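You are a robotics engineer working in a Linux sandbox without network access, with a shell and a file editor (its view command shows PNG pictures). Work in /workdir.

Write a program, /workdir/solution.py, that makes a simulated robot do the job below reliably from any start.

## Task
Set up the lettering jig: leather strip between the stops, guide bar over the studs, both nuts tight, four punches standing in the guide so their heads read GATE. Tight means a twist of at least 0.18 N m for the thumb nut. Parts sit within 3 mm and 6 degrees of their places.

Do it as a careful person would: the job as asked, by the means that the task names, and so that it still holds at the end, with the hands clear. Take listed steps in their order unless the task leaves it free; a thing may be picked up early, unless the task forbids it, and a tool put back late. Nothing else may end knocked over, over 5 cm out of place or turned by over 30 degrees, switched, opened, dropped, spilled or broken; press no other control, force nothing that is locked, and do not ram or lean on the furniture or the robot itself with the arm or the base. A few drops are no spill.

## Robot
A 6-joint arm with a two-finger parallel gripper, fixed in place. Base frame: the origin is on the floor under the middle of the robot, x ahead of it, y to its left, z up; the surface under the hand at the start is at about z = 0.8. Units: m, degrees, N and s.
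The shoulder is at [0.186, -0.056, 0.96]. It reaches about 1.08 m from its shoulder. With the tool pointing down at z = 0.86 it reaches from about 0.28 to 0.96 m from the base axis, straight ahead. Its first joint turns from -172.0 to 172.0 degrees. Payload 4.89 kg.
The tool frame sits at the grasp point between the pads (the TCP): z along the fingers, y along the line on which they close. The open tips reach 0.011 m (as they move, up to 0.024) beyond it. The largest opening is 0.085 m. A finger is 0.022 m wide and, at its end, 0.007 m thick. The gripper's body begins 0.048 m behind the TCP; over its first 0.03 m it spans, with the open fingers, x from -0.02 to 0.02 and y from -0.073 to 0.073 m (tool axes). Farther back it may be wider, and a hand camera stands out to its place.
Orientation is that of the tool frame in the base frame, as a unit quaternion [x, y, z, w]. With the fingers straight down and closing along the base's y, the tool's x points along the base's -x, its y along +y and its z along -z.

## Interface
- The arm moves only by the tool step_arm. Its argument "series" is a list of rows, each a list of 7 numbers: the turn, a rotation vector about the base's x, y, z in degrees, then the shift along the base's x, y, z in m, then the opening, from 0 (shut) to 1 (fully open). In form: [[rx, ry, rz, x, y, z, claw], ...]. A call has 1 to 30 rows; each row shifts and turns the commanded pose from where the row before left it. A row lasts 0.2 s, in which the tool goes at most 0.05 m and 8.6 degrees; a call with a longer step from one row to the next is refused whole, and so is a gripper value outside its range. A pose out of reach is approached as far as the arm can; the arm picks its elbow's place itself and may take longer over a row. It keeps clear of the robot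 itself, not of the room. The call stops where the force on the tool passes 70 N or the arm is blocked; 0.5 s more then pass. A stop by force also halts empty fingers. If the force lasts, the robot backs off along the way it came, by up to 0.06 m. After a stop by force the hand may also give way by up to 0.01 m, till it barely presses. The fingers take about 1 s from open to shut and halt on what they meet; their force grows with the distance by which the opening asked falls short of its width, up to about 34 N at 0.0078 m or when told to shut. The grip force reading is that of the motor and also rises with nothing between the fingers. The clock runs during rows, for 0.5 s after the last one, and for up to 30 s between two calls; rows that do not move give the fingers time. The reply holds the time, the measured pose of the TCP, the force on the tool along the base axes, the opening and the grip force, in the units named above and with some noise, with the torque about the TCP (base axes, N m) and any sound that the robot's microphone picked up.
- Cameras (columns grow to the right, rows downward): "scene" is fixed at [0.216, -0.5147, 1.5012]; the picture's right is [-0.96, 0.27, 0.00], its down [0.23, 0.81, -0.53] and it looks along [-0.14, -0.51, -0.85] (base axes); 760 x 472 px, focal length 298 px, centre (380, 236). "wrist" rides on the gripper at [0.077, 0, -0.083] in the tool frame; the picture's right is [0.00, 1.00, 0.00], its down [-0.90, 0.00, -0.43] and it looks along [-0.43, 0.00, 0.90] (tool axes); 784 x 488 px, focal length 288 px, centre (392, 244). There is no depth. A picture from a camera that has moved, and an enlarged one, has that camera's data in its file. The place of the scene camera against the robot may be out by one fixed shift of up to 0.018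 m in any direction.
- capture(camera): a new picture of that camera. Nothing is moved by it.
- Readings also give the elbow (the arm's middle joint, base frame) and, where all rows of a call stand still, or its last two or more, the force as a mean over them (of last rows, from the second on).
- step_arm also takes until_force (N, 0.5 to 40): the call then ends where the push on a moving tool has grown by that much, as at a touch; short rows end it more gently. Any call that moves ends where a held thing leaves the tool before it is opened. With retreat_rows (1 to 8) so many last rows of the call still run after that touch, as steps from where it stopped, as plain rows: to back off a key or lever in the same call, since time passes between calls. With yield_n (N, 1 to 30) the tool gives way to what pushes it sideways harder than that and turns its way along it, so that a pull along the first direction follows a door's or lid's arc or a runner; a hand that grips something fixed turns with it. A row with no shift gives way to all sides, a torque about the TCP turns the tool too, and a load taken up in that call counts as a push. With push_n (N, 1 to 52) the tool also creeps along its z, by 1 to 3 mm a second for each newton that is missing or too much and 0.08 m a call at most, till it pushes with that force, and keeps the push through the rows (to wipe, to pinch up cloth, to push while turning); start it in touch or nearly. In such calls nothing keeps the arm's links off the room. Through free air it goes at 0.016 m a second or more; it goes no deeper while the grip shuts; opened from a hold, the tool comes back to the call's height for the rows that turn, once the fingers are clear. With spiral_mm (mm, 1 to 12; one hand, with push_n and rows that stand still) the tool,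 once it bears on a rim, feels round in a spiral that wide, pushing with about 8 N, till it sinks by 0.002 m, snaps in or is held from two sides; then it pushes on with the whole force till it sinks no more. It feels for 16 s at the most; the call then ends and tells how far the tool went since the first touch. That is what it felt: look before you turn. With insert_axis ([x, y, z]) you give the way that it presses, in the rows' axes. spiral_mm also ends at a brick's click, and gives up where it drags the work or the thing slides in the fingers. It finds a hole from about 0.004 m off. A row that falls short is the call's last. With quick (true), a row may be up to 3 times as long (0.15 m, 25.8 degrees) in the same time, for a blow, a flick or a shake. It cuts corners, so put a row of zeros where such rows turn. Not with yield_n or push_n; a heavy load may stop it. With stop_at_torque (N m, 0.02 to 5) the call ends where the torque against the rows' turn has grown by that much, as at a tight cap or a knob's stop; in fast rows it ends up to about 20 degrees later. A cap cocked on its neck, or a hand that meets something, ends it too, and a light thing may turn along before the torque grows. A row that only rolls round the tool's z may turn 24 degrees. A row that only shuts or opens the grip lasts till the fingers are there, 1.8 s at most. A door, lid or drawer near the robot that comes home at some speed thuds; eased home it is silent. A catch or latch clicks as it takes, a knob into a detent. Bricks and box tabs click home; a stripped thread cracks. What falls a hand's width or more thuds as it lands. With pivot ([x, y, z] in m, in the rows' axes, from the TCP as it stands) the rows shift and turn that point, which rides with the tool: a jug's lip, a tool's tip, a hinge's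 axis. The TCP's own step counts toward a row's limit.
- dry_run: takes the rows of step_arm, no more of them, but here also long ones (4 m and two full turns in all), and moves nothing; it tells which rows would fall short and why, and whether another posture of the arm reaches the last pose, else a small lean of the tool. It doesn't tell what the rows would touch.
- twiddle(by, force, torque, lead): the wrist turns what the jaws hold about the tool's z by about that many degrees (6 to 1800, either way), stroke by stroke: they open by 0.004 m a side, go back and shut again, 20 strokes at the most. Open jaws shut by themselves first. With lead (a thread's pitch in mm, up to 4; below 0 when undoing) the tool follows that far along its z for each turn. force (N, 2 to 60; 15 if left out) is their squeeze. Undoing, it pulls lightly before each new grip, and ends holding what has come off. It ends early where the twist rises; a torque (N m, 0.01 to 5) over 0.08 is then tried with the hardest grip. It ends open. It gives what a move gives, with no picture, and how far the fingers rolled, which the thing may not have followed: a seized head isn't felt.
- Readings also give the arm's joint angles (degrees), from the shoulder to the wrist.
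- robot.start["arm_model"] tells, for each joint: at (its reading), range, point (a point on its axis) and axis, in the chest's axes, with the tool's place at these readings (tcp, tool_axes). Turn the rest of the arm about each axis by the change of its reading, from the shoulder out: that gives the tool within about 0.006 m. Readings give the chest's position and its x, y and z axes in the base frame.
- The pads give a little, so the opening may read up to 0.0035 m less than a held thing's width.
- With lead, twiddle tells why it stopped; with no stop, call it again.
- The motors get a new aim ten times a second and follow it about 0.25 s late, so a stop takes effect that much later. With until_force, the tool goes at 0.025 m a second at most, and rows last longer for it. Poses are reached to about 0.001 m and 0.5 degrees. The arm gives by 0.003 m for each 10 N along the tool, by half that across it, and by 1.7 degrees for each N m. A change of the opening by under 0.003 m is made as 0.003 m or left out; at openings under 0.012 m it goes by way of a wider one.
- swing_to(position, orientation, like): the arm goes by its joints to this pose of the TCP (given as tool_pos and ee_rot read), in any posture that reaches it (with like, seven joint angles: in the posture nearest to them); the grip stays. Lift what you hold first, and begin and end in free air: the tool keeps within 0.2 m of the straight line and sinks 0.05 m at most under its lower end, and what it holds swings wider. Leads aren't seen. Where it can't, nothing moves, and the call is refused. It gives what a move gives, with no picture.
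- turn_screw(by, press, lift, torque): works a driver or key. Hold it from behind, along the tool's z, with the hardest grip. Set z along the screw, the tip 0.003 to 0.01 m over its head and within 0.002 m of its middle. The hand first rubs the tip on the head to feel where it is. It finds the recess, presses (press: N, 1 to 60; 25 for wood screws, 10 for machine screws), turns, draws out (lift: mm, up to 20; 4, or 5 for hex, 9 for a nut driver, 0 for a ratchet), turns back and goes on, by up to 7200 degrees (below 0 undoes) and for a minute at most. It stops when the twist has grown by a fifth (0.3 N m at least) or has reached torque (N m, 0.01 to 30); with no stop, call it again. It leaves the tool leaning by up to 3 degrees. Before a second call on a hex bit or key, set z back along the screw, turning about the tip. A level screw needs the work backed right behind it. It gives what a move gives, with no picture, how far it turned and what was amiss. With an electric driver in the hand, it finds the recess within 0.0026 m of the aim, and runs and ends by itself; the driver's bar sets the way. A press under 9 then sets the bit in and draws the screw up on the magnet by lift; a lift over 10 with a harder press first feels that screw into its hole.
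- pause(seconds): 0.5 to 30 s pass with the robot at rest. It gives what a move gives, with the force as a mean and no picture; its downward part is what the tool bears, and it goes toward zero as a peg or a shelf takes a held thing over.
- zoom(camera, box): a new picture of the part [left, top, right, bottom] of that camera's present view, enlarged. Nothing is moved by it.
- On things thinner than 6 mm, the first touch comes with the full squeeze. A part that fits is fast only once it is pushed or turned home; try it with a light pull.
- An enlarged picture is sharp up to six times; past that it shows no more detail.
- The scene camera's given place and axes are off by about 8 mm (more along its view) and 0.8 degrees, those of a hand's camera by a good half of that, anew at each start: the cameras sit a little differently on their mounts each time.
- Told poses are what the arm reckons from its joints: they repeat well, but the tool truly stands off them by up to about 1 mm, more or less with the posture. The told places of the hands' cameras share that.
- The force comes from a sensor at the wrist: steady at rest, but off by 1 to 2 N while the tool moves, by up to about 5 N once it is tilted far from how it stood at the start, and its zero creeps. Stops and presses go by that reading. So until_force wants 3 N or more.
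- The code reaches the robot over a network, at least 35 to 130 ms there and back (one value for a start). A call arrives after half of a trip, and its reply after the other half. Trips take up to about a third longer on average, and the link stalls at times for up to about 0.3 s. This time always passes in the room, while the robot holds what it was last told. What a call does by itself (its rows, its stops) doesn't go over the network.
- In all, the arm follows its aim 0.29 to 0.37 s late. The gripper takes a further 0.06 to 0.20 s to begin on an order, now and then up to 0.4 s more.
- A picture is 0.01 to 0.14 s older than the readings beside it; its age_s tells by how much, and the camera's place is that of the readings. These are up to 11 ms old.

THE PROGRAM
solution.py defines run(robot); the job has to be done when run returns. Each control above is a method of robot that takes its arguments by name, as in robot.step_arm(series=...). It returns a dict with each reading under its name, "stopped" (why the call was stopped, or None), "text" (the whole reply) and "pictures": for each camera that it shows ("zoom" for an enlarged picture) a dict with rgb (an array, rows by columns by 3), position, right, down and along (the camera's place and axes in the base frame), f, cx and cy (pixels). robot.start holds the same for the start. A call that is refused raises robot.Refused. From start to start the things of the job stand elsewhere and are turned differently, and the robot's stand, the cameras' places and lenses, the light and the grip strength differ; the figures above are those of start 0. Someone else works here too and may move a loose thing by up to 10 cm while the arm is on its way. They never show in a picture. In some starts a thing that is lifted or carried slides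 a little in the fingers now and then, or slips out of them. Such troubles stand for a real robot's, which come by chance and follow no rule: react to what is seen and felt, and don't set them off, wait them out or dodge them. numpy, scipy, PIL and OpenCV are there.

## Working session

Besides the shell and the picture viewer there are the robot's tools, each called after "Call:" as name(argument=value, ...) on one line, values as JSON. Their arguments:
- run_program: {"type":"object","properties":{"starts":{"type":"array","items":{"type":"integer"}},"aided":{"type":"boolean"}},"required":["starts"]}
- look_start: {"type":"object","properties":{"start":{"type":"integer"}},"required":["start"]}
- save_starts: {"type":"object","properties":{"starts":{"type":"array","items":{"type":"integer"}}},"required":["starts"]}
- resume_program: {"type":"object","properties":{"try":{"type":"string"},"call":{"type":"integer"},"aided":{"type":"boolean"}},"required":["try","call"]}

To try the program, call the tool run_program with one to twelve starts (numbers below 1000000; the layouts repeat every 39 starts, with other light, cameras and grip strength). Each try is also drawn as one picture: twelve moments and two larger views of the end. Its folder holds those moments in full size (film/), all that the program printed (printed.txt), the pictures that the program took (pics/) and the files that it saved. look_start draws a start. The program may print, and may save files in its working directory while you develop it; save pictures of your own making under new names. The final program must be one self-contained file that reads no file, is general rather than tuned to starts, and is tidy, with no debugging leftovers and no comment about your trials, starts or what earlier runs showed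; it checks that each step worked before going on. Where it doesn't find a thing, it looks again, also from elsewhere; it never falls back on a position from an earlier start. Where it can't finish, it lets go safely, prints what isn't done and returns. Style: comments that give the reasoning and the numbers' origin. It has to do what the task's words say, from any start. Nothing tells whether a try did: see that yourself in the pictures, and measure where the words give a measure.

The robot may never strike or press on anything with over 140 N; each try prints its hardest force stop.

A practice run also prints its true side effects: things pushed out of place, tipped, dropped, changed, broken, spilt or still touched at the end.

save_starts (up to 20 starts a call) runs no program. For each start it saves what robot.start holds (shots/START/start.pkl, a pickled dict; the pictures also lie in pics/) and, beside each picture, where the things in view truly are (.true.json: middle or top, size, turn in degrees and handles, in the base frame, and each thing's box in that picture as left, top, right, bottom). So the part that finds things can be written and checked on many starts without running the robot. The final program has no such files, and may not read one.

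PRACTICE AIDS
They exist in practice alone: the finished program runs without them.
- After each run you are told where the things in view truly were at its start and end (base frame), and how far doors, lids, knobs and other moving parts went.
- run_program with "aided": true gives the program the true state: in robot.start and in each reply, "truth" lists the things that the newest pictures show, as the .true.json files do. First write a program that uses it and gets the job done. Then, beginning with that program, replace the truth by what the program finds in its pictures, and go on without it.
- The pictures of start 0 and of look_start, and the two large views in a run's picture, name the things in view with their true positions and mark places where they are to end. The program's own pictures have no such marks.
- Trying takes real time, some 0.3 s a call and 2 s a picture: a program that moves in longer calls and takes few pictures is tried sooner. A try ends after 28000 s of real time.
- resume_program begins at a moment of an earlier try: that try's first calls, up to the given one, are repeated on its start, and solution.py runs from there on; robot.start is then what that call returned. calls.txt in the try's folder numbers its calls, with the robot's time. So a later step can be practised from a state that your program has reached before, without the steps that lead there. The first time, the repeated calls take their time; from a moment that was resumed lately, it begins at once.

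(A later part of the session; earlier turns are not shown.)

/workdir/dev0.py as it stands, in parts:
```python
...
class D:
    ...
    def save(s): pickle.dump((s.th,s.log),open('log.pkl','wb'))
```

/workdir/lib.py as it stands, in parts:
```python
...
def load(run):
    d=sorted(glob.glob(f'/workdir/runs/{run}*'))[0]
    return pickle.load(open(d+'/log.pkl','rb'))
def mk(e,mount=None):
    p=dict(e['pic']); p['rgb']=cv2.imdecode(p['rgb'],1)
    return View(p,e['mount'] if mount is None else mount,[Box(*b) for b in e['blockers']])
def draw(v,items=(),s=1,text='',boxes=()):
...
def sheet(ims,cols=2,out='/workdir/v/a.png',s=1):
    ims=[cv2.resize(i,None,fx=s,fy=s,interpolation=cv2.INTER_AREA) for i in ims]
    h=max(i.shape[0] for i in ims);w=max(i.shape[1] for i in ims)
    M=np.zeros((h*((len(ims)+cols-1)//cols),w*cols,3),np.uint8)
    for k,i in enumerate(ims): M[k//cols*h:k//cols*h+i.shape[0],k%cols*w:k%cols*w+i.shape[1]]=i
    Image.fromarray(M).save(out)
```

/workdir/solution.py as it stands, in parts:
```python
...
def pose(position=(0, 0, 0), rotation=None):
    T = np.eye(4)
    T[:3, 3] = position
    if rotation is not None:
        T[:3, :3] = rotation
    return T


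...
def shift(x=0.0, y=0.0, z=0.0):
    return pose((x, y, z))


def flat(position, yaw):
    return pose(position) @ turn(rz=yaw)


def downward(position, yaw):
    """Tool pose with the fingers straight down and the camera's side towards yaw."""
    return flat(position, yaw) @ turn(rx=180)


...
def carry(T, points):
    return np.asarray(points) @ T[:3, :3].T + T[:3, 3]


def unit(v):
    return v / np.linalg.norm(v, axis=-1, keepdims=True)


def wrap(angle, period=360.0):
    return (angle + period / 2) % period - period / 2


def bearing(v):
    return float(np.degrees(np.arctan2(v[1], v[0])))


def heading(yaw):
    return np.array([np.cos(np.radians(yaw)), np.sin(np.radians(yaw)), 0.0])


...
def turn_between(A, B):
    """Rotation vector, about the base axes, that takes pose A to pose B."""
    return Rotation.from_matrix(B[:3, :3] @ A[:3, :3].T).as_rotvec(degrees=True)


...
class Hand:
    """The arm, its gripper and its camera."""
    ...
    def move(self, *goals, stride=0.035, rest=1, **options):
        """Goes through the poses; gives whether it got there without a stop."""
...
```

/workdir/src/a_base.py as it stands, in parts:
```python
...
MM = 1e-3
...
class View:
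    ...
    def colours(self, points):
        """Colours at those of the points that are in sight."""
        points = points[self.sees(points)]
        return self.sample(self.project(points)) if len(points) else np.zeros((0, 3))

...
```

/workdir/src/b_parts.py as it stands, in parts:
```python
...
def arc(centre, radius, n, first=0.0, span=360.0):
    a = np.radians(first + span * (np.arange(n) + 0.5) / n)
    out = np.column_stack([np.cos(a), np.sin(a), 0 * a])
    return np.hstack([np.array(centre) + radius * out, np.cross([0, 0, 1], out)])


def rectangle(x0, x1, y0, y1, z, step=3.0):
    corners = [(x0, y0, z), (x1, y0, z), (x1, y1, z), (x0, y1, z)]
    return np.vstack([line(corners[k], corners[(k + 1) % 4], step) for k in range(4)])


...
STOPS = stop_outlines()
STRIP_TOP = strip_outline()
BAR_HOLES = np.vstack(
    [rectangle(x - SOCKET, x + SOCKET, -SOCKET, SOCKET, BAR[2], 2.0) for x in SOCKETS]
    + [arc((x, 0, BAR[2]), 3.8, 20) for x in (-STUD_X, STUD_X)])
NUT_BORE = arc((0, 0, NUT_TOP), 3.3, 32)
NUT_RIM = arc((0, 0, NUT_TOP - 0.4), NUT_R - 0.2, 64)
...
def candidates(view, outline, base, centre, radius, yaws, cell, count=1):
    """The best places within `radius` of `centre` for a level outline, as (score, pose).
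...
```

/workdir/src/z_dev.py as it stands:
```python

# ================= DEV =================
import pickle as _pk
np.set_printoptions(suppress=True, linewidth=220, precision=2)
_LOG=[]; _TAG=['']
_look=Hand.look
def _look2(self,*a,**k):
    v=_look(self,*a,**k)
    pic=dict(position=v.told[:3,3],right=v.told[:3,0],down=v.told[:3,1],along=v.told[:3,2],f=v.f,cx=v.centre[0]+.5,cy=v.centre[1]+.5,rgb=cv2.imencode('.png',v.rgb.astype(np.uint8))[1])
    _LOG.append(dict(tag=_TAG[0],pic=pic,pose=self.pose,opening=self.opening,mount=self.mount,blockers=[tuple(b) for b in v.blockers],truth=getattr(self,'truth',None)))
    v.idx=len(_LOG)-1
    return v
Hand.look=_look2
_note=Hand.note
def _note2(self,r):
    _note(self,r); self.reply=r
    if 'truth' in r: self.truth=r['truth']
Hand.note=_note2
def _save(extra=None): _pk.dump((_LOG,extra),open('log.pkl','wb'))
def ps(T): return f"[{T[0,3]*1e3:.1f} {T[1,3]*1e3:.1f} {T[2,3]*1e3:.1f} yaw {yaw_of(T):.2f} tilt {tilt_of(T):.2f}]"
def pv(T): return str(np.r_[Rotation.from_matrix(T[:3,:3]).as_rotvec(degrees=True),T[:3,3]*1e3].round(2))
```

View /workdir/v/a.png

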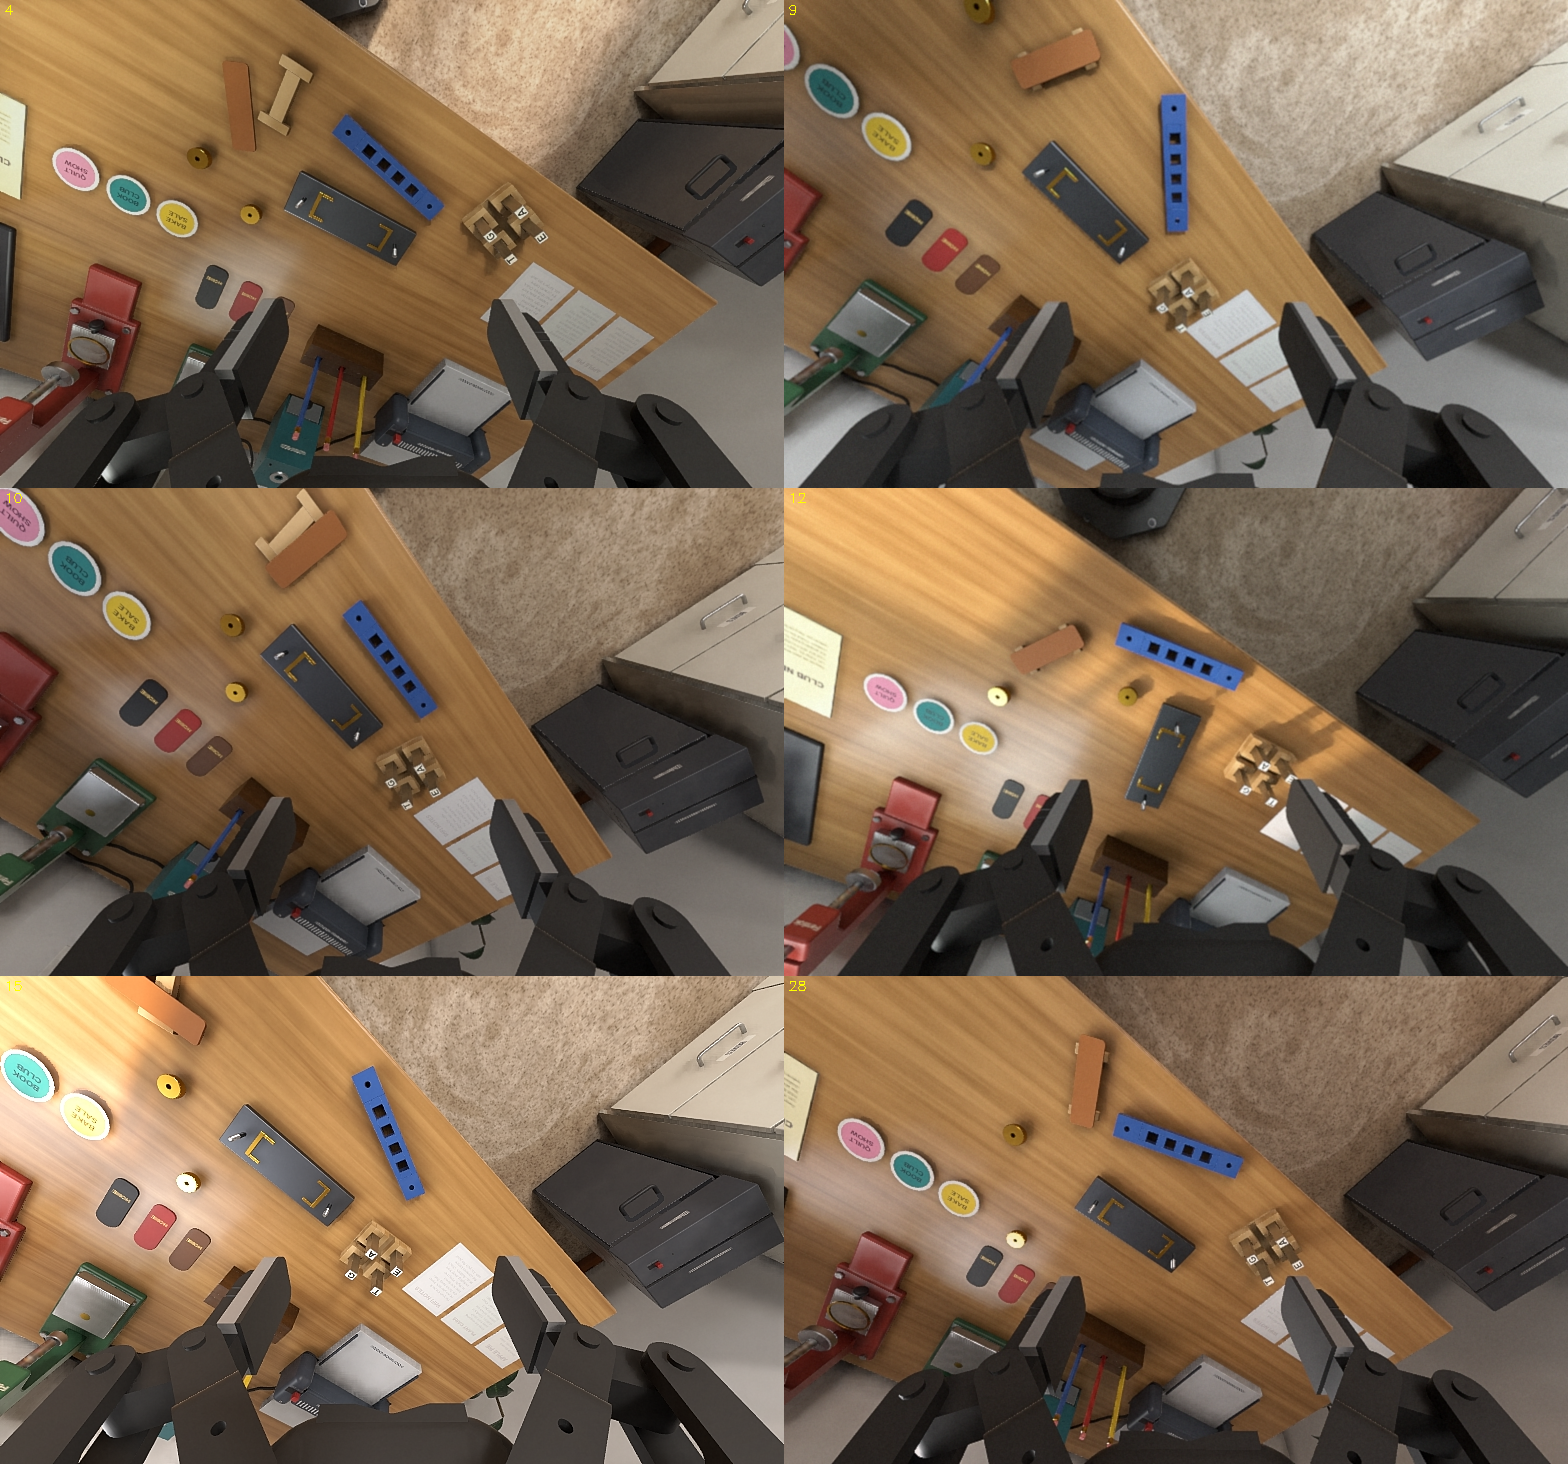

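```bash
cd /workdir && cat > t7.py <<'E'
from lib import *
import json
from scipy.optimize import least_squares
d=pickle.load(open('shots/0/start.pkl','rb')); print(d['arm_model'])
rows=[]
for s in range(39):
    th={}
    for c in ['scene','wrist']:
        for t in json.load(open(f'shots/{s}/pics/000_{c}.true.json'))['things']:
            th[(t['name'],tuple(t['centre']))]=t
    d=pickle.load(open(f'shots/{s}/start.pkl','rb'))
    r={}
    for (n,c),t in th.items():
        if n in('lettering jig','guide bar','leather strip','thumb nut','letter punch'): r.setdefault(n,[]).append(np.hypot(c[0]-.06,c[1]))
    print(s,{n.split()[1]:(len(v),round(min(v),2),round(max(v),2)) for n,v in r.items()},d['chest position'])
E
python3 t7.py | cut -c1-1500
```

```text
{'at': [-114.08, 42.53, 0.0, 40.84, 83.42, 90.06, -114.13], 'range': [[-170.0, 170.0], [-95.0, 112.0], [0.0, 0.0], [2.0, 164.0], [-66.0, 273.0], [-170.0, 170.0], [-175.0, 175.0]], 'point': [[0.06, 0.0, 0.0], [0.186, -0.0563, 0.0], [0.186, -0.0563, 0.0], [-0.0508, -0.2652, 0.3132], [-0.2097, -0.6207, 0.3585], [-0.0937, -0.6725, 0.3585], [-0.1346, -0.7638, 0.2585]], 'axis': [[0.0, 0.0, 1.0], [0.913, -0.408, 0.0], [0.0, 0.0, 0.0], [0.913, -0.408, 0.0], [-0.913, 0.408, 0.0], [0.408, 0.913, -0.0008], [-0.0012, -0.0004, -1.0]], 'slides': [False, False, False, False, False, False, False], 'tcp': [-0.1348, -0.7639, 0.1165], 'tool_axes': [[-1.0, -0.0009, 0.0012], [-0.0009, 1.0, -0.0004], [-0.0012, -0.0004, -1.0]]}
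0 {'jig': (1, np.float64(0.75), np.float64(0.75)), 'strip': (1, np.float64(0.61), np.float64(0.61)), 'bar': (1, np.float64(0.65), np.float64(0.65)), 'punch': (4, np.float64(0.8), np.float64(0.87)), 'nut': (2, np.float64(0.76), np.float64(0.81))} [-0.0, 0.0, 0.9601]
1 {'jig': (1, np.float64(0.74), np.float64(0.74)), 'strip': (1, np.float64(0.51), np.float64(0.51)), 'bar': (1, np.float64(0.69), np.float64(0.69)), 'punch': (4, np.float64(0.86), np.float64(0.92)), 'nut': (2, np.float64(0.59), np.float64(0.62))} [-0.0001, -0.0, 0.9599]
2 {'jig': (1, np.float64(0.73), np.float64(0.73)), 'strip': (1, np.float64(0.53), np.float64(0.53)), 'bar': (1, np.float64(0.63), np.float64(0.63)), 'punch': (4, np.float64(0.79), np.float64(0.86)), 'nut': (2, np.float64(0.63), np.float64(0.77))} [0.0, -0.0, 0.9599]
3 {'jig': (1, np.float64(0.77), np.float64(0.77)), 'strip': (1, np.float64(0.69), np.float64(0.69)), 'bar': (1, np.float64(0.66), np.float64(0.66)), 'punch': (4, np.float64(0.84), np.float64(0.9)), 'nut': (2, np.float64(0.78), np.float64(0.86))} [-0.0001, 0.0, 0.9599]
4 {'jig': (1, np.float64(0.63), np.float64(0.63)), 'strip': (1, np.float64(0.48), np.float64(0.48)), 'bar': (1, np.float64(0.57), np.float64(0.57)), 'punch': (4, np.float64(0.67), np.float64(0.73)), 'nut': (2, np.float64(0.55), np.float64(0.62))} [-0.0001, 0.0, 0.9601]
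5 {'jig': (1, np.float64(0.74), np.float64(0.74)), 'strip': (1, np.float64(0.58), np.float64(0.58)), 'bar': (1, np.float64(0.63), np.float64(0.63)), 'punch': (4, np.float64(0.83), np.float64(0.89)), 'nut': (2, np.float64(0.69), np.float64(0.8))} [0.0001, -0.0, 0.9601]
6 {'jig': (1, np.float64(0.68), np.float64(0.68)), 'strip': (1, np.float64(0.52), np.float64(0.52)), 'bar': (1, np.float64(0.6), np.float64(0.6)), 'punch': (4, np.float64(0.76), np.float64(0.82)), 'nut': (2, np.float64(0.58), np.float64(0.68))} [-0.0, 0.0002, 0.9601]
7 {'jig': (1, np.float64(0.79), np.float64(0.79)), 'strip': (1, np.float64(0.55), np.float64(0.55)), 'bar': (1, np.float64(0.64), np.float64(0.64)), 'punch': (4, np.float64(0.84), np.float64(0.9)), 'nut': (2, np.float64(0.64), np.float64(0.68))} [0.0001, 0.0, 0.9599]
8 {'jig': (1, np.float64(0.63), np.float64(0.63)), 'strip': (1, np.float64(0.51), np.float64(0.51)), 'bar': (1, np.float64(0.6), np.float64(0.6)), 'punch': (4, np.float64(0.78), np.float64(0.83)), 'nut': (2, np.float64(0.66), np.float64(0.69))} [0.0001, 0.0, 0.96]
9 {'jig': (1, np.float64(0.73), np.float64(0.73)), 'strip': (1, np.float64(0.54), np.float64(0.54)), 'bar': (1, np.float64(0.68), np.float64(0.68)), 'punch': (4, np.float64(0.85), np.float64(0.92)), 'nut': (2, np.float64(0.5), np.float64(0.66))} [-0.0, 0.0001, 0.96]
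10 {'jig': (1, np.float64(0.65), np.float64(0.65)), 'strip': (1, np.float64(0.47), np.float64(0.47)), 'bar': (1, np.float64(0.62), np.float64(0.62)), 'punch': (4, np.float64(0.76), np.float64(0.82)), 'nut': (2, np.float64(0.56), np.float64(0.65))} [-0.0, -0.0003, 0.96]
11 {'jig': (1, np.float64(0.73), np.float64(0.73)), 'strip': (1, np.float64(0.5), np.float64(0.5)), 'bar': (1, np.float64(0.72), np.float64(0.72)), 'punch': (4, np.float64(0.86), np.float64(0.93)), 'nut': (2, np.float64(0.59), np.float64(0.72))} [-0.0, 0.0001, 0.9598]
12 {'jig': (1, np.float64(0.62), np.float64(0.62)), 'strip': (1, np.float64(0.44), np.float64(0.44)), 'bar': (1, np.float64(0.47), np.float64(0.47)), 'punch': (4, np.float64(0.65), np.float64(0.71)), 'nut': (2, np.float64(0.51), np.float64(0.52))} [0.0, 0.0001, 0.9599]
13 {'jig': (1, np.float64(0.75), np.float64(0.75)), 'strip': (1, np.float64(0.51), np.float64(0.51)), 'bar': (1, np.float64(0.66), np.float64(0.66)), 'punch': (4, np.float64(0.84), np.float64(0.91)), 'nut': (2, np.float64(0.56), np.float64(0.63))} [-0.0003, -0.0, 0.9602]
14 {'jig': (1, np.float64(0.79), np.float64(0.79)), 'strip': (1, np.float64(0.66), np.float64(0.66)), 'bar': (1, np.float64(0.68), np.float64(0.68)), 'punch': (4, np.float64(0.84), np.float64(0.9)), 'nut': (2, np.float64(0.76), np.float64(0.87))} [0.0002, -0.0, 0.96]
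15 {'jig': (1, np.float64(0.71), np.float64(0.71)), 'strip': (1, np.float64(0.53), np.float64(0.53)), 'bar': (1, np.float64(0.68), np.float64(0.68)), 'punch': (4, np.float64(0.82), np.float64(0.89)), 'nut': (2, np.float64(0.61), np.float64(0.74))} [0.0, 0.0001, 0.96]
16 {'jig': (1, np.float64(0.72), np.float64(0.72)), 'strip': (1, np.float64(0.47), np.float64(0.47)), 'bar': (1, np.float64(0.69), np.float64(0.69)), 'punch': (4, np.float64(0.87), np.float64(0.94)), 'nut': (2, np.float64(0.52), np.float64(0.62))} [-0.0001, 0.0001, 0.96]
17 {'jig': (1, np.float64(0.7), np.float64(0.7)), 'strip': (1, np.float64(0.43), np.float64(0.43)), 'bar': (1, np.float64(0.61), np.float64(0.61)), 'punch': (4, np.float64(0.77), np.float64(0.83)), 'nut': (2, np.float64(0.55), np.float64(0.62))} [-0.0002, 0.0001, 0.9601]
18 {'jig': (1, np.float64(0.76), np.float64(0.76)), 'strip': (1, np.float64(0.54), np.float64(0.54)), 'bar': (1, np.float64(0.73), np.float64(0.73)), 'punch': (4, np.float64(0.83), np.float64(0.89)), 'nut': (2, np.float64(0.6), np.float64(0.65))} [0.0, -0.0001, 0.9599]
19 {'jig': (1, np.float64(0.77), np.float64(0.77)), 'strip': (1, np.float64(0.7), np.float64(0.7)), 'bar': (1, np.float64(0.64), np.float64(0.64)), 'punch': (4, np.float64(0.77), np.float64(0.83)), 'nut': (2, np.float64(0.71), np.float64(0.82))} [-0.0001, -0.0, 0.9599]
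20 {'jig': (1, np.float64(0.76), np.float64(0.76)), 'strip': (1, np.float64(0.53), np.float64(0.53)), 'bar': (1, np.float64(0.62), np.float64(0.62)), 'punch': (4, np.float64(0.79), np.float64(0.85)), 'nut': (2, np.float64(0.56), np.float64(0.66))} [-0.0001, 0.0, 0.9599]
21 {'jig': (1, np.float64(0.74), np.float64(0.74)), 'strip': (1, np.float64(0.67), np.float64(0.67)), 'bar': (1, np.float64(0.65), np.float64(0.65)), 'punch': (4, np.float64(0.84), np.float64(0.91)), 'nut': (2, np.float64(0.75), np.float64(0.79))} [0.0002, -0.0, 0.9602]
22 {'jig': (1, np.float64(0.82), np.float64(0.82)), 'strip': (1, np.float64(0.71), np.float64(0.71)), 'bar': (1, np.float64(0.73), np.float64(0.73)), 'punch': (4, np.float64(0.88), np.float64(0.93)), 'nut': (2, np.float64(0.59), np.float64(0.83))} [-0.0001, 0.0002, 0.96]
23 {'jig': (1, np.float64(0.68), np.float64(0.68)), 'strip': (1, np.float64(0.48), np.float64(0.48)), 'bar': (1, np.float64(0.65), np.float64(0.65)), 'punch': (4, np.float64(0.83), np.float64(0.9)), 'nut': (2, np.float64(0.67), np.float64(0.7))} [0.0, -0.0002, 0.9599]
24 {'jig': (1, np.float64(0.67), np.float64(0.67)), 'strip': (1, np.float64(0.5), np.float64(0.5)), 'bar': (1, np.float64(0.61), np.float64(0.61)), 'punch': (4, np.float64(0.7), np.float64(0.76)), 'nut': (2, np.float64(0.5), np.float64(0.58))} [-0.0, -0.0001, 0.9599]
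25 {'jig': (1, np.float64(0.84), np.float64(0.84)), 'strip': (1, np.float64(0.64), np.float64(0.64)), 'bar': (1, np.float64(0.77), np.float64(0.77)), 'punch': (4, np.float64(0.87), np.float64(0.93)), 'nut': (2, np.float64(0.7), np.float64(0.85))} [0.0, 0.0002, 0.96]
26 {'jig': (1, np.float64(0.75), np.float64(0.75)), 'strip': (1, np.float64(0.56), np.float64(0.56)), 'bar': (1, np.float64(0.68), np.float64(0.68)), 'punch': (4, np.float64(0.82), np.float64(0.88)), 'nut': (2, np.float64(0.52), np.float64(0.74))} [0.0, -0.0, 0.9601]
27 {'jig': (1, np.float64(0.73), np.float64(0.73)), 'strip': (1, np.float64(0.63), np.float64(0.63)), 'bar': (1, np.float64(0.67), np.float64(0.67)), 'punch': (4, np.float64(0.77), np.float64(0.84)), 'nut': (2, np.float64(0.63), np.float64(0.77))} [0.0001, 0.0, 0.9599]
28 {'jig': (1, np.float64(0.82), np.float64(0.82)), 'strip': (1, np.float64(0.61), np.float64(0.61)), 'bar': (1, np.float64(0.71), np.float64(0.71)), 'punch': (4, np.float64(0.86), np.float64(0.92)), 'nut': (2, np.float64(0.68), np.float64(0.85))} [-0.0002, 0.0001, 0.9602]
29 {'jig': (1, np.float64(0.78), np.float64(0.78)), 'strip': (1, np.float64(0.61), np.float64(0.61)), 'bar': (1, np.float64(0.66), np.float64(0.66)), 'punch': (4, np.float64(0.86), np.float64(0.93)), 'nut': (2, np.float64(0.81), np.float64(0.83))} [-0.0002, 0.0001, 0.96]
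30 {'jig': (1, np.float64(0.78), np.float64(0.78)), 'strip': (1, np.float64(0.62), np.float64(0.62)), 'bar': (1, np.float64(0.73), np.float64(0.73)), 'punch': (4, np.float64(0.86), np.float64(0.92)), 'nut': (2, np.float64(0.58), np.float64(0.82))} [-0.0001, -0.0, 0.96]
31 {'jig': (1, np.float64(0.8), np.float64(0.8)), 'strip': (1, np.float64(0.62), np.float64(0.62)), 'bar': (1, np.float64(0.69), np.float64(0.69)), 'punch': (4, np.float64(0.83), np.float64(0.89)), 'nut': (2, np.float64(0.69), np.float64(0.79))} [0.0001, 0.0002, 0.96]
32 {'jig': (1, np.float64(0.62), np.float64(0.62)), 'strip': (1, np.float64(0.44), np.float64(0.44)), 'bar': (1, np.float64(0.57), np.float64(0.57)), 'punch': (4, np.float64(0.72), np.float64(0.78)), 'nut': (2, np.float64(0.61), np.float64(0.68))} [0.0, 0.0, 0.96]
33 {'jig': (1, np.float64(0.73), np.float64(0.73)), 'strip': (1, np.float64(0.55), np.float64(0.55)), 'bar': (1, np.float64(0.7), np.float64(0.7)), 'punch': (4, np.float64(0.86), np.float64(0.92)), 'nut': (2, np.float64(0.77), np.float64(0.83))} [-0.0001, 0.0002, 0.9602]
34 {'jig': (1, np.float64(0.64), np.float64(0.64)), 'strip': (1, np.float64(0.5), np.float64(0.5)), 'bar': (1, np.float64(0.7), np.float64(0.7)), 'punch': (4, np.float64(0.77), np.float64(0.83)), 'nut': (2, np.float64(0.44), np.float64(0.61))} [0.0, -0.0001, 0.9601]
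35 {'jig': (1, np.float64(0.76), np.float64(0.76)), 'strip': (1, np.float64(0.63), np.float64(0.63)), 'bar': (1, np.float64(0.62), np.float64(0.62)), 'punch': (4, np.float64(0.82), np.float64(0.88)), 'nut': (2, np.float64(0.63), np.float64(0.76))} [-0.0001, -0.0001, 0.9601]
36 {'jig': (1, np.float64(0.83), np.float64(0.83)), 'strip': (1, np.float64(0.64), np.float64(0.64)), 'bar': (1, np.float64(0.77), np.float64(0.77)), 'punch': (4, np.float64(0.85), np.float64(0.92)), 'nut': (2, np.float64(0.73), np.float64(0.86))} [0.0001, -0.0002, 0.96]
37 {'jig': (1, np.float64(0.68), np.float64(0.68)), 'strip': (1, np.float64(0.5), np.float64(0.5)), 'bar': (1, np.float64(0.58), np.float64(0.58)), 'punch': (4, np.float64(0.7), np.float64(0.75)), 'nut': (2, np.float64(0.49), np.float64(0.73))} [-0.0001, 0.0001, 0.96]
38 {'jig': (1, np.float64(0.66), np.float64(0.66)), 'strip': (1, np.float64(0.54), np.float64(0.54)), 'bar': (1, np.float64(0.58), np.float64(0.58)), 'punch': (4, np.float64(0.69), np.float64(0.74)), 'nut': (2, np.float64(0.42), np.float64(0.7))} [-0.0, 0.0001, 0.9599]
```

```bash
cd /workdir && cat > exp3.py <<'E'
def run(robot):
    h=Hand(robot); rng=np.random.default_rng(1)
    def e(goal):
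        d=(h.pose[:3,3]-goal[:3,3])*1e3; r=unit((goal[:3,3]-[.06,0,0])*[1,1,0]); t=np.cross([0,0,1],r)
        return '(%.1f %.1f %.1f|%.1f)'%(d@r,d@t,d[2],turn_between(goal,h.pose)[2])
    out=[]
    for i in range(16):
        r=rng.uniform(.62,.88); a=rng.uniform(-50,-30)
        p=heading(a)*r+[.06,0,1.0 if r<.8 else .97]; goal=downward(p,a+180+rng.uniform(-60,60))
        h.move(shift(z=.02)@goal,goal,rest=1); s=f'{r:.2f} '+e(goal); cmd=goal.copy()
        for k in range(3):
            if i%4==0: h.move(goal,rest=2)
            if i%4==1: h.aim=h.pose; h.move(goal,rest=1)
            if i%4==2: h.aim=h.pose; h.move(shift(z=.003)@goal,goal,rest=1)
            if i%4==3:
                d=h.pose[:3,3]-goal[:3,3]; h.aim=shift(*(.6*d))@goal; h.move(goal,rest=1)
            s+=' '+e(goal)
        s+=' down'
        for k in range(2):
            goal=shift(z=-.004)@goal; h.move(goal,stride=.002,until_force=5,rest=0); s+=' '+e(goal)
        h.aim=h.pose
        print('ABCD'[i%4],s)
E
cat src/a_*.py src/b_*.py src/d_*.py src/z_dev.py exp3.py > solution.py; cat > t8.py <<'E'
from lib import *
import json
for s in range(39):
    th={}
    for c in ['scene','wrist']:
        for t in json.load(open(f'shots/{s}/pics/000_{c}.true.json'))['things']: th[t['name']]=t
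    j=th['lettering jig']; J=flat(j['centre'],j['yaw']); p=th['letter punch']
    r=max(np.linalg.norm(carry(J,[x,0,0])[:2]-[.06,0]) for x in(-.074,.074))
    print(s,'%.3f'%r,round(wrap(j['yaw']-p['yaw'],180)),round(wrap(p['yaw']-bearing(np.array(p['centre'][:2])-[.06,0]))),end=' | ')
E
python3 t8.py
```

```text
0 0.790 7 -137 | 1 0.798 7 -160 | 2 0.790 -16 -137 | 3 0.816 31 -167 | 4 0.680 16 -164 | 5 0.781 -27 -106 | 6 0.751 -72 -121 | 7 0.863 -44 -159 | 8 0.689 33 -177 | 9 0.786 3 -155 | 10 0.709 8 -164 | 11 0.794 3 -156 | 12 0.688 -84 -144 | 13 0.820 -68 -133 | 14 0.838 -33 -109 | 15 0.761 -5 -140 | 16 0.794 -25 -146 | 17 0.771 -46 -165 | 18 0.813 12 -165 | 19 0.812 17 -162 | 20 0.831 -61 -148 | 21 0.785 12 -150 | 22 0.871 31 -179 | 23 0.739 -21 -127 | 24 0.715 15 -163 | 25 0.894 15 -164 | 26 0.803 2 -155 | 27 0.782 -2 -145 | 28 0.875 14 -163 | 29 0.826 7 -151 | 30 0.836 18 -169 | 31 0.874 -33 -168 | 32 0.674 21 -169 | 33 0.780 35 -174 | 34 0.705 -1 -150 | 35 0.807 25 -161 | 36 0.878 3 -151 | 37 0.737 30 170 | 38 0.710 28 178 | 
```

Call:
run_program(starts=[9], aided=true)

```text
start 9: the program ran to its end; ended at 140 s after 96 calls; force stops 0; side effects: none; picture: runs/009_start9/film.png
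truly, at the start (base frame, m): lettering jig middle [0.504, -0.576, 0.826], turned 167.0 degrees; leather strip middle [0.382, -0.439, 0.812], turned -125.0 degrees; guide bar middle [0.571, -0.455, 0.809], turned -51.0 degrees; letter punch middle [0.671, -0.623, 0.835], turned 164.0 degrees; letter punch middle [0.685, -0.577, 0.835], turned 164.0 degrees; letter punch middle [0.717, -0.637, 0.835], turned 164.0 degrees; letter punch middle [0.731, -0.59, 0.835], turned 164.0 degrees; thumb nut middle [0.352, -0.594, 0.808], turned 86.0 degrees; thumb nut middle [0.291, -0.445, 0.808], turned -44.0 degrees; badge blank middle [0.171, -0.637, 0.803], turned 167.0 degrees; badge blank middle [0.103, -0.622, 0.803], turned 167.0 degrees; badge blank middle [0.239, -0.653, 0.803], turned 167.0 degrees; booklet middle [-0.018, -0.614, 0.802], turned 167.0 degrees; leather key fob middle [0.295, -0.769, 0.802], turned 167.0 degrees; wooden rest middle [0.382, -0.439, 0.805], turned -125.0 degrees; leather key fob middle [0.353, -0.782, 0.802], turned 167.0 degrees
truly, at the end (base frame, m): lettering jig middle [0.504, -0.576, 0.826], turned 167.0 degrees; leather strip middle [0.382, -0.439, 0.812], turned -125.0 degrees; guide bar middle [0.571, -0.455, 0.809], turned -51.0 degrees; letter punch middle [0.671, -0.623, 0.835], turned 164.0 degrees; letter punch middle [0.685, -0.577, 0.835], turned 164.0 degrees; letter punch middle [0.717, -0.637, 0.835], turned 164.0 degrees; letter punch middle [0.731, -0.59, 0.835], turned 164.0 degrees; thumb nut middle [0.352, -0.594, 0.808], turned 86.0 degrees; thumb nut middle [0.291, -0.445, 0.808], turned -44.0 degrees; punch rack middle [0.701, -0.607, 0.81], turned 164.0 degrees; laminating pouch middle [0.821, -0.623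, 0.8], turned 167.0 degrees; wooden rest middle [0.382, -0.439, 0.805], turned -125.0 degrees; laminating pouch middle [0.923, -0.647, 0.8], turned 167.0 degrees; pencil stand middle [0.548, -0.827, 0.825], turned 167.0 degrees
A 0.75 (-0.8 -0.2 -0.5|-0.2) (-0.7 -0.3 -0.3|-0.2) (-0.7 -0.3 -0.3|-0.2) (-0.7 -0.3 -0.3|-0.2) down (-0.4 -0.2 -0.3|-0.0) (-0.4 -0.3 -0.1|-0.0)
B 0.87 (0.4 0.2 -0.8|0.1) (0.3 0.3 0.2|0.1) (-0.3 -0.4 -0.1|-0.3) (0.2 0.2 0.0|0.1) down (0.3 0.5 -0.2|0.1) (0.3 0.4 0.6|0.1)
C 0.84 (-0.5 0.2 -0.9|0.1) (-0.2 -0.2 0.3|-0.4) (0.6 0.5 0.2|0.1) (-0.5 -0.4 -0.5|0.1) down (-0.4 -0.1 -0.3|0.1) (-0.4 -0.4 -0.1|0.1)
D 0.63 (-0.3 0.6 0.1|-0.1) (0.1 -0.5 0.3|-0.1) (0.1 -0.4 0.3|-0.1) (-0.5 0.6 -0.7|-0.1) down (-0.6 0.5 0.4|-0.1) (-0.6 0.3 0.2|-0.1)
A 0.71 (0.6 0.4 0.3|0.2) (0.6 0.4 0.4|0.2) (0.6 0.4 0.4|0.2) (0.6 0.4 0.4|0.2) down (0.5 0.5 0.0|0.2) (0.7 0.5 0.3|0.2)
B 0.74 (0.2 -0.8 -0.3|-0.4) (0.1 -0.0 0.2|0.1) (-0.1 0.0 0.2|0.1) (-0.3 -0.1 -0.2|0.1) down (-0.4 0.1 -0.1|0.1) (-0.2 -0.1 0.0|0.1)
C 0.67 (-0.3 -0.1 -0.2|-0.2) (0.5 0.6 0.1|0.1) (-0.2 0.0 -0.1|0.1) (0.3 -0.8 -0.3|0.1) down (-0.1 -0.4 0.8|0.1) (0.1 -0.8 0.4|0.1)
D 0.69 (-0.0 0.5 0.1|-0.1) (-0.0 0.5 0.1|-0.1) (0.7 -0.5 0.1|-0.1) (-0.0 0.7 0.1|-0.1) down (-0.1 0.5 -0.2|-0.1) (-0.1 0.4 -0.2|-0.1)
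A 0.87 (-0.4 -0.3 0.5|-0.3) (-0.2 -0.7 0.0|-0.3) (-0.1 -0.6 0.0|-0.3) (-0.1 -0.6 0.0|-0.3) down (-0.2 -0.4 -0.2|-0.3) (-0.1 -0.6 0.5|-0.3)
B 0.69 (-0.0 0.0 -0.4|0.2) (0.0 0.1 -0.5|0.0) (-0.0 0.3 0.9|0.2) (0.1 0.0 -0.1|-0.4) down (0.1 0.0 -0.3|-0.4) (-0.3 0.2 -0.5|-0.4)
C 0.75 (-0.1 0.1 0.1|0.2) (-0.2 0.0 -0.5|-0.1) (-0.2 0.0 0.5|-0.1) (0.6 -0.2 0.2|0.2) down (0.5 -0.4 0.1|0.2) (0.6 -0.3 -0.4|0.2)
D 0.82 (0.0 0.5 0.4|0.1) (0.4 0.5 0.0|-0.0) (0.3 -1.0 0.0|0.1) (-0.5 -0.1 0.2|0.1) down (-0.8 -0.1 -0.1|0.1) (-0.4 0.3 0.2|0.1)
A 0.63 (-0.1 -0.5 -0.3|0.0) (-0.0 -0.4 -0.2|0.2) (-0.0 -0.4 -0.2|0.2) (-0.0 -0.4 -0.2|0.2) down (-0.1 -0.3 -0.3|0.2) (0.1 -0.5 0.1|0.2)
B 0.64 (-0.1 0.6 0.1|-0.2) (0.7 -0.3 0.1|-0.3) (-0.9 -0.2 0.1|0.1) (-0.2 0.4 0.1|0.1) down (-0.3 0.3 -0.1|0.1) (-0.2 0.1 -0.1|0.1)
C 0.77 (0.6 -0.4 0.1|-0.0) (-0.1 0.3 -0.3|-0.0) (0.1 0.1 -0.1|-0.0) (-0.1 0.0 0.9|-0.0) down (-0.2 0.0 0.3|-0.0) (-0.1 0.3 0.5|-0.0)
D 0.75 (-0.3 -0.4 0.3|0.1) (-0.1 -0.4 0.3|0.1) (0.3 0.3 -0.4|0.1) (0.3 0.3 -0.4|0.1) down (0.2 0.1 0.6|0.1) (-0.2 -0.6 0.0|0.1)
```

```bash
cd /workdir && cat > t9.py <<'E'
from lib import *
import time
BT=np.vstack([rectangle(-90,90,-15,15,18),BAR_HOLES])
JT=np.vstack([rectangle(-95,95,-32,32,15),STOPS])
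HEAD=rectangle(-6.55,6.55,-6.55,6.55,60,1)
for s in (4,9,10,12,15,28):
    L,th=load(f'007_start{s}'); m=pickle.load(open(f'v/mount{s}.pkl','rb'))
    get=lambda n:[t for t in th if t['name']==n]
    for e in (L[0],L[-1]):
      v=mk(e,m); c=np.array(get('lettering jig')[0]['centre']); print('---',s,e['tag'])
      for n,out,base,yaws,cnt,cell in [('lettering jig',JT,.8,np.arange(0,180,2),2,.002),('leather strip',STRIP_TOP,.805,np.arange(0,180,3),3,.002),('thumb nut',np.vstack([NUT_BORE,NUT_RIM]),.8,[0],4,.0012),('letter punch',HEAD,.805,np.arange(0,90,10),7,.0012)]:
        t0=time.time(); C=candidates(v,out,base,c,.35,yaws,cell,cnt); line=f'{n[-5:]} {time.time()-t0:.1f}s'
        for sc,T in C:
            d=min(np.linalg.norm(T[:2,3]-t['centre'][:2]) for t in get(n))
            pts={'lettering jig':line_(-30,30,15),'leather strip':line_(-35,35,4),'thumb nut':arc((0,0,16),9,12),'letter punch':rectangle(-5,5,-5,5,60,2)}[n] if 0 else None
            P={'lettering jig':rectangle(-30,30,-20,20,15),'leather strip':rectangle(-40,40,-8,8,4),'thumb nut':arc((0,0,16),9,12),'letter punch':rectangle(-5,5,-5,5,60,2)}[n]
            col=v.colours(carry(T,P[:,:3]*MM)); col=np.median(col,0).astype(int) if len(col) else None
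            line+=f' | {"OK" if d<.012 else "--"} {sc:.2f} {col}'
        print(line)
E
python3 t9.py
```

```text
--- 4 over
g jig 1.5s | OK 0.85 [60 61 61] | -- 0.41 [72 52 33]
strip 1.3s | -- 0.76 [ 49  73 121] | -- 0.75 [ 49  73 120] | -- 0.75 [ 49  71 115]
b nut 0.1s | OK 0.92 [166 130  42] | OK 0.77 [112  79  21] | -- 0.55 [ 47  72 122] | -- 0.55 [ 49  75 126]
punch 0.4s | -- 0.93 [22 25 40] | -- 0.92 [18 22 36] | -- 0.91 [23 26 44] | -- 0.90 [24 29 52] | OK 0.88 [173 167 149] | OK 0.87 [188 181 164] | OK 0.87 [173 160 141]
--- 4 over2
g jig 1.5s | OK 0.87 [52 52 53] | -- 0.40 [51 51 46]
strip 1.3s | -- 0.77 [ 51  76 124] | -- 0.76 [ 50  74 124] | -- 0.75 [ 51  75 121]
b nut 0.1s | OK 0.86 [113  82  22] | OK 0.80 [98 71 17] | -- 0.55 [ 51  77 130] | -- 0.53 [ 48  74 126]
punch 0.4s | -- 0.95 [18 20 32] | -- 0.94 [22 26 40] | -- 0.93 [13 17 28] | -- 0.92 [22 25 38] | OK 0.91 [198 189 169] | OK 0.89 [185 178 162] | OK 0.88 [206 198 180]
--- 9 over
g jig 1.5s | OK 0.85 [56 58 61] | -- 0.40 [58 60 62]
strip 1.4s | -- 0.85 [ 54  86 151] | OK 0.79 [154 101  62] | -- 0.77 [ 61  93 162]
b nut 0.1s | OK 0.76 [131 100  33] | -- 0.61 [ 70 105 176] | OK 0.57 [97 73 20] | -- 0.55 [ 53  88 156]
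punch 0.4s | OK 0.87 [182 177 165] | -- 0.86 [30 38 67] | -- 0.86 [38 46 74] | -- 0.85 [35 47 76] | OK 0.84 [191 188 179] | -- 0.84 [31 42 73] | OK 0.80 [194 191 177]
--- 9 over2
g jig 1.5s | OK 0.88 [63 66 69] | -- 0.42 [95 75 55]
strip 1.3s | -- 0.82 [ 64 101 175] | -- 0.78 [76 86 65] | -- 0.76 [ 77 110 184]
b nut 0.1s | OK 0.77 [112  83  23] | -- 0.58 [ 62 101 177] | -- 0.57 [103 136 207] | -- 0.45 [ 71 102 167]
punch 0.4s | -- 0.91 [27 34 59] | -- 0.89 [28 37 66] | -- 0.89 [23 33 63] | -- 0.88 [26 39 72] | OK 0.88 [218 218 207] | OK 0.86 [197 197 188] | OK 0.59 [187 189 182]
--- 10 over
g jig 1.5s | OK 0.84 [53 53 57] | -- 0.43 [52 50 47]
strip 1.3s | OK 0.81 [143  89  53] | -- 0.76 [ 46  71 123] | -- 0.75 [ 51  77 131]
b nut 0.1s | OK 0.92 [189 149  56] | OK 0.79 [127  91  29] | -- 0.59 [ 46  71 124] | -- 0.56 [ 51  80 141]
punch 0.4s | OK 0.86 [177 161 143] | -- 0.85 [21 25 44] | OK 0.85 [160 151 136] | -- 0.84 [25 29 48] | -- 0.83 [26 33 54] | -- 0.82 [24 30 52] | OK 0.81 [153 142 127]
--- 10 over2
g jig 1.4s | OK 0.89 [54 54 57] | -- 0.43 [52 51 49]
strip 1.3s | -- 0.77 [ 54  81 138] | -- 0.76 [ 60  87 148] | -- 0.74 [ 53  76 126]
b nut 0.1s | OK 0.82 [137  99  32] | OK 0.82 [116  85  25] | -- 0.56 [ 53  80 137] | -- 0.56 [ 66  95 159]
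punch 0.4s | OK 0.90 [195 185 168] | -- 0.87 [24 28 49] | OK 0.86 [194 182 163] | -- 0.86 [21 29 49] | -- 0.86 [23 29 49] | OK 0.86 [177 167 154] | -- 0.86 [19 27 52]
--- 12 over
g jig 1.3s | OK 0.73 [62 66 69] | -- 0.41 [67 66 66]
strip 1.2s | OK 0.77 [161 108  74] | -- 0.77 [ 67 108 180] | -- 0.75 [ 71 110 181]
b nut 0.1s | OK 0.96 [254 254 198] | OK 0.82 [167 134  45] | -- 0.60 [ 71 110 183] | -- 0.59 [ 73 112 184]
punch 0.4s | -- 0.90 [29 41 73] | -- 0.90 [29 41 72] | -- 0.89 [32 45 80] | OK 0.86 [218 210 201] | -- 0.86 [27 41 73] | OK 0.85 [216 209 200] | OK 0.84 [209 201 192]
--- 12 over2
g jig 1.3s | OK 0.84 [54 57 60] | -- 0.43 [82 52 32]
strip 1.2s | -- 0.70 [161  82  79] | -- 0.69 [ 73 111 182] | -- 0.68 [78 81 81]
b nut 0.1s | OK 0.85 [101  78  22] | OK 0.84 [132 101  32] | -- 0.53 [ 74 113 184] | -- 0.43 [209 182  70]
punch 0.4s | OK 0.93 [218 214 209] | OK 0.91 [214 202 188] | -- 0.91 [19 29 51] | -- 0.91 [24 34 61] | OK 0.90 [206 198 188] | OK 0.89 [217 212 204] | -- 0.68 [140 105  66]
--- 15 over
g jig 1.4s | OK 0.89 [103 104 110] | -- 0.41 [104 106 109]
strip 1.3s | -- 0.78 [ 68 102 170] | -- 0.77 [197  94  92] | -- 0.77 [ 72 105 172]
b nut 0.1s | OK 0.96 [254 212  84] | OK 0.88 [254 254 252] | -- 0.58 [ 72 108 181] | -- 0.58 [ 69 102 171]
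punch 0.4s | -- 0.91 [31 31 45] | -- 0.90 [27 30 48] | -- 0.90 [25 32 51] | -- 0.88 [31 34 46] | OK 0.77 [207 198 187] | OK 0.75 [193 186 178] | OK 0.72 [218 212 203]
--- 15 over2
g jig 1.5s | OK 0.92 [78 78 80] | -- 0.48 [126  92  67]
strip 1.3s | -- 0.77 [ 70 104 175] | -- 0.76 [ 71 100 161] | -- 0.76 [214  92  89]
b nut 0.1s | OK 0.95 [254 220  90] | OK 0.87 [162 118  36] | -- 0.55 [ 71 106 177] | -- 0.53 [ 85 120 192]
punch 0.4s | -- 0.93 [29 35 59] | -- 0.92 [26 32 57] | -- 0.91 [22 36 70] | -- 0.88 [27 36 64] | OK 0.75 [182 174 167] | OK 0.72 [216 210 200] | OK 0.69 [191 183 176]
--- 28 over
g jig 1.5s | OK 0.85 [59 57 60] | -- 0.46 [91 56 34]
strip 1.3s | OK 0.80 [169 106  62] | -- 0.75 [ 57  85 143] | -- 0.75 [ 56  86 146]
b nut 0.1s | OK 0.92 [246 233 185] | OK 0.81 [142 101  33] | -- 0.59 [ 57  87 148] | -- 0.58 [ 60  91 155]
punch 0.4s | -- 0.86 [17 22 43] | -- 0.85 [26 31 52] | -- 0.84 [29 31 55] | -- 0.84 [26 31 56] | OK 0.73 [182 163 149] | OK 0.73 [200 185 171] | OK 0.72 [202 186 170]
--- 28 over2
g jig 1.4s | OK 0.88 [59 58 61] | -- 0.46 [97 67 41]
strip 1.3s | -- 0.78 [ 71 102 169] | -- 0.76 [ 72 102 166] | -- 0.75 [ 71  95 156]
b nut 0.1s | OK 0.94 [210 156  56] | OK 0.81 [111  80  22] | -- 0.56 [ 69 102 171] | -- 0.54 [ 71 103 170]
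punch 0.4s | -- 0.88 [26 28 47] | -- 0.87 [33 36 60] | -- 0.85 [26 29 48] | -- 0.85 [27 32 57] | OK 0.72 [229 212 194] | OK 0.72 [194 178 162] | OK 0.72 [220 208 195]
```

```bash
cd /workdir && python3 -c "
from PIL import Image
a=Image.open('runs/008_start9/film/09_179s.png'); print(a.size)
b=Image.open('runs/008_start9/film/05_65s.png')
m=Image.new('RGB',(a.width*2,a.height)); m.paste(a,(0,0)); m.paste(b,(a.width,0)); m.save('v/b.png')"
```

```text
(640, 400)
```

View /workdir/v/b.png

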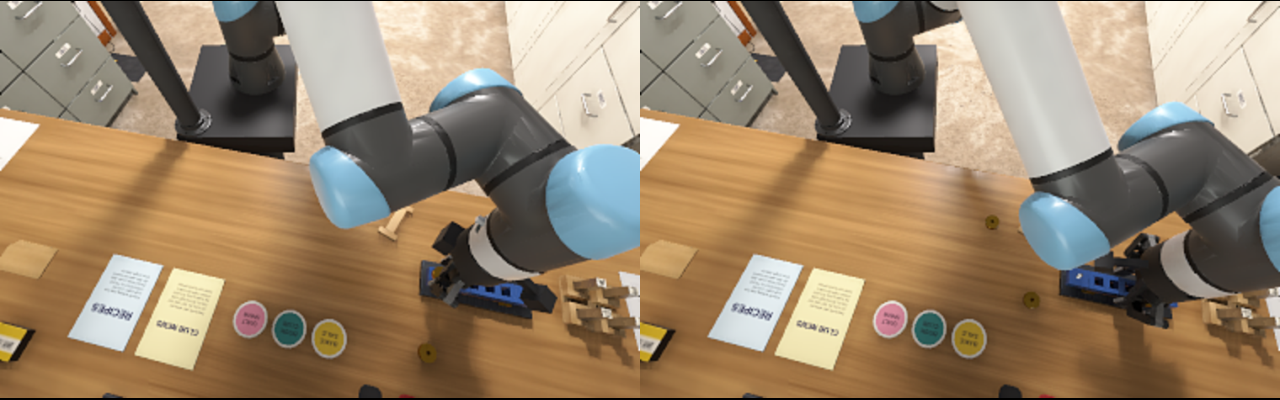

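```bash
cd /workdir && df -h . | tail -1; cat > t8.py <<'E'
from lib import *
import json
for s in range(39):
    th={}
    for c in ['scene','wrist']:
        for t in json.load(open(f'shots/{s}/pics/000_{c}.true.json'))['things']: th[t['name']]=t
    j=th['lettering jig']; p=th['letter punch']; d=th['booklet']['yaw']
    print(s,round(wrap(j['yaw']-d)),round(wrap(p['yaw']-d)),round(wrap(j['yaw']-p['yaw'])),round(wrap(j['yaw']-bearing(j['centre'])+90)),end=' | ')
E
python3 t8.py
```

```text
/dev/vda        252G  1.8G   80G   3% /
0 -170 3 -173 149 | 1 0 -7 7 -55 | Traceback (most recent call last):
  File "/workdir/t8.py", line 7, in <module>
    j=th['lettering jig']; p=th['letter punch']; d=th['booklet']['yaw']
                                                   ~~^^^^^^^^^^^
KeyError: 'booklet'
```

```bash
cd /workdir && sed -i "s/d=th\['booklet'\]\['yaw'\]/d=th.get('booklet',th.get('badge blank'))['yaw']/" t8.py; python3 t8.py
```

```text
0 -170 3 -173 149 | 1 0 -7 7 -55 | Traceback (most recent call last):
  File "/workdir/t8.py", line 7, in <module>
    j=th['lettering jig']; p=th['letter punch']; d=th.get('booklet',th.get('badge blank'))['yaw']
                                                   ~~~~~~~~~~~~~~~~~~~~~~~~~~~~~~~~~~~~~~~^^^^^^^
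TypeError: 'NoneType' object is not subscriptable
```

```bash
cd /workdir && sed -i "s/d=th.get('booklet',th.get('badge blank'))\['yaw'\]/d=th.get('booklet',th.get('badge blank',p))['yaw']/" t8.py; python3 t8.py
```

```text
0 -170 3 -173 149 | 1 0 -7 7 -55 | 2 -16 0 -16 -49 | 3 31 0 31 -38 | 4 -178 -14 -164 138 | 5 0 27 -27 -35 | 6 108 0 108 89 | 7 136 0 136 79 | 8 0 -33 33 -48 | 9 0 -3 3 -54 | 10 0 -8 8 -51 | 11 3 0 3 -54 | 12 101 5 96 55 | 13 -68 0 -68 -107 | 14 -33 0 -33 -42 | 15 -5 0 -5 -48 | 16 -25 0 -25 -71 | 17 -46 0 -46 -100 | 18 0 -12 12 -49 | 19 17 0 17 -41 | 20 117 -2 119 73 | 21 0 -12 12 -41 | 22 31 0 31 -48 | 23 0 21 -21 -51 | 24 -1 -16 15 -42 | 25 15 0 15 -47 | 26 0 -2 2 -49 | 27 -2 0 -2 -41 | 28 0 -14 14 -46 | 29 0 -7 7 -44 | 30 0 -18 18 -51 | 31 -33 0 -33 -99 | 32 0 -21 21 -48 | 33 35 0 35 -43 | 34 -1 0 -1 -51 | 35 4 -21 25 -35 | 36 3 0 3 -46 | 37 -150 0 -150 124 | 38 28 0 28 -49 | 
```

```bash
cd /workdir && cat > t6.py <<'E'
from lib import *
ims=[]
for s in (4,12,15,28):
    L,th=load(f'007_start{s}')
    ims.append(draw(mk([e for e in L if e['tag']=='lettering jig'][0]),text=str(s))[:,200:590])
sheet(ims,4)
E
python3 t6.py
```

```text
(no output)
```

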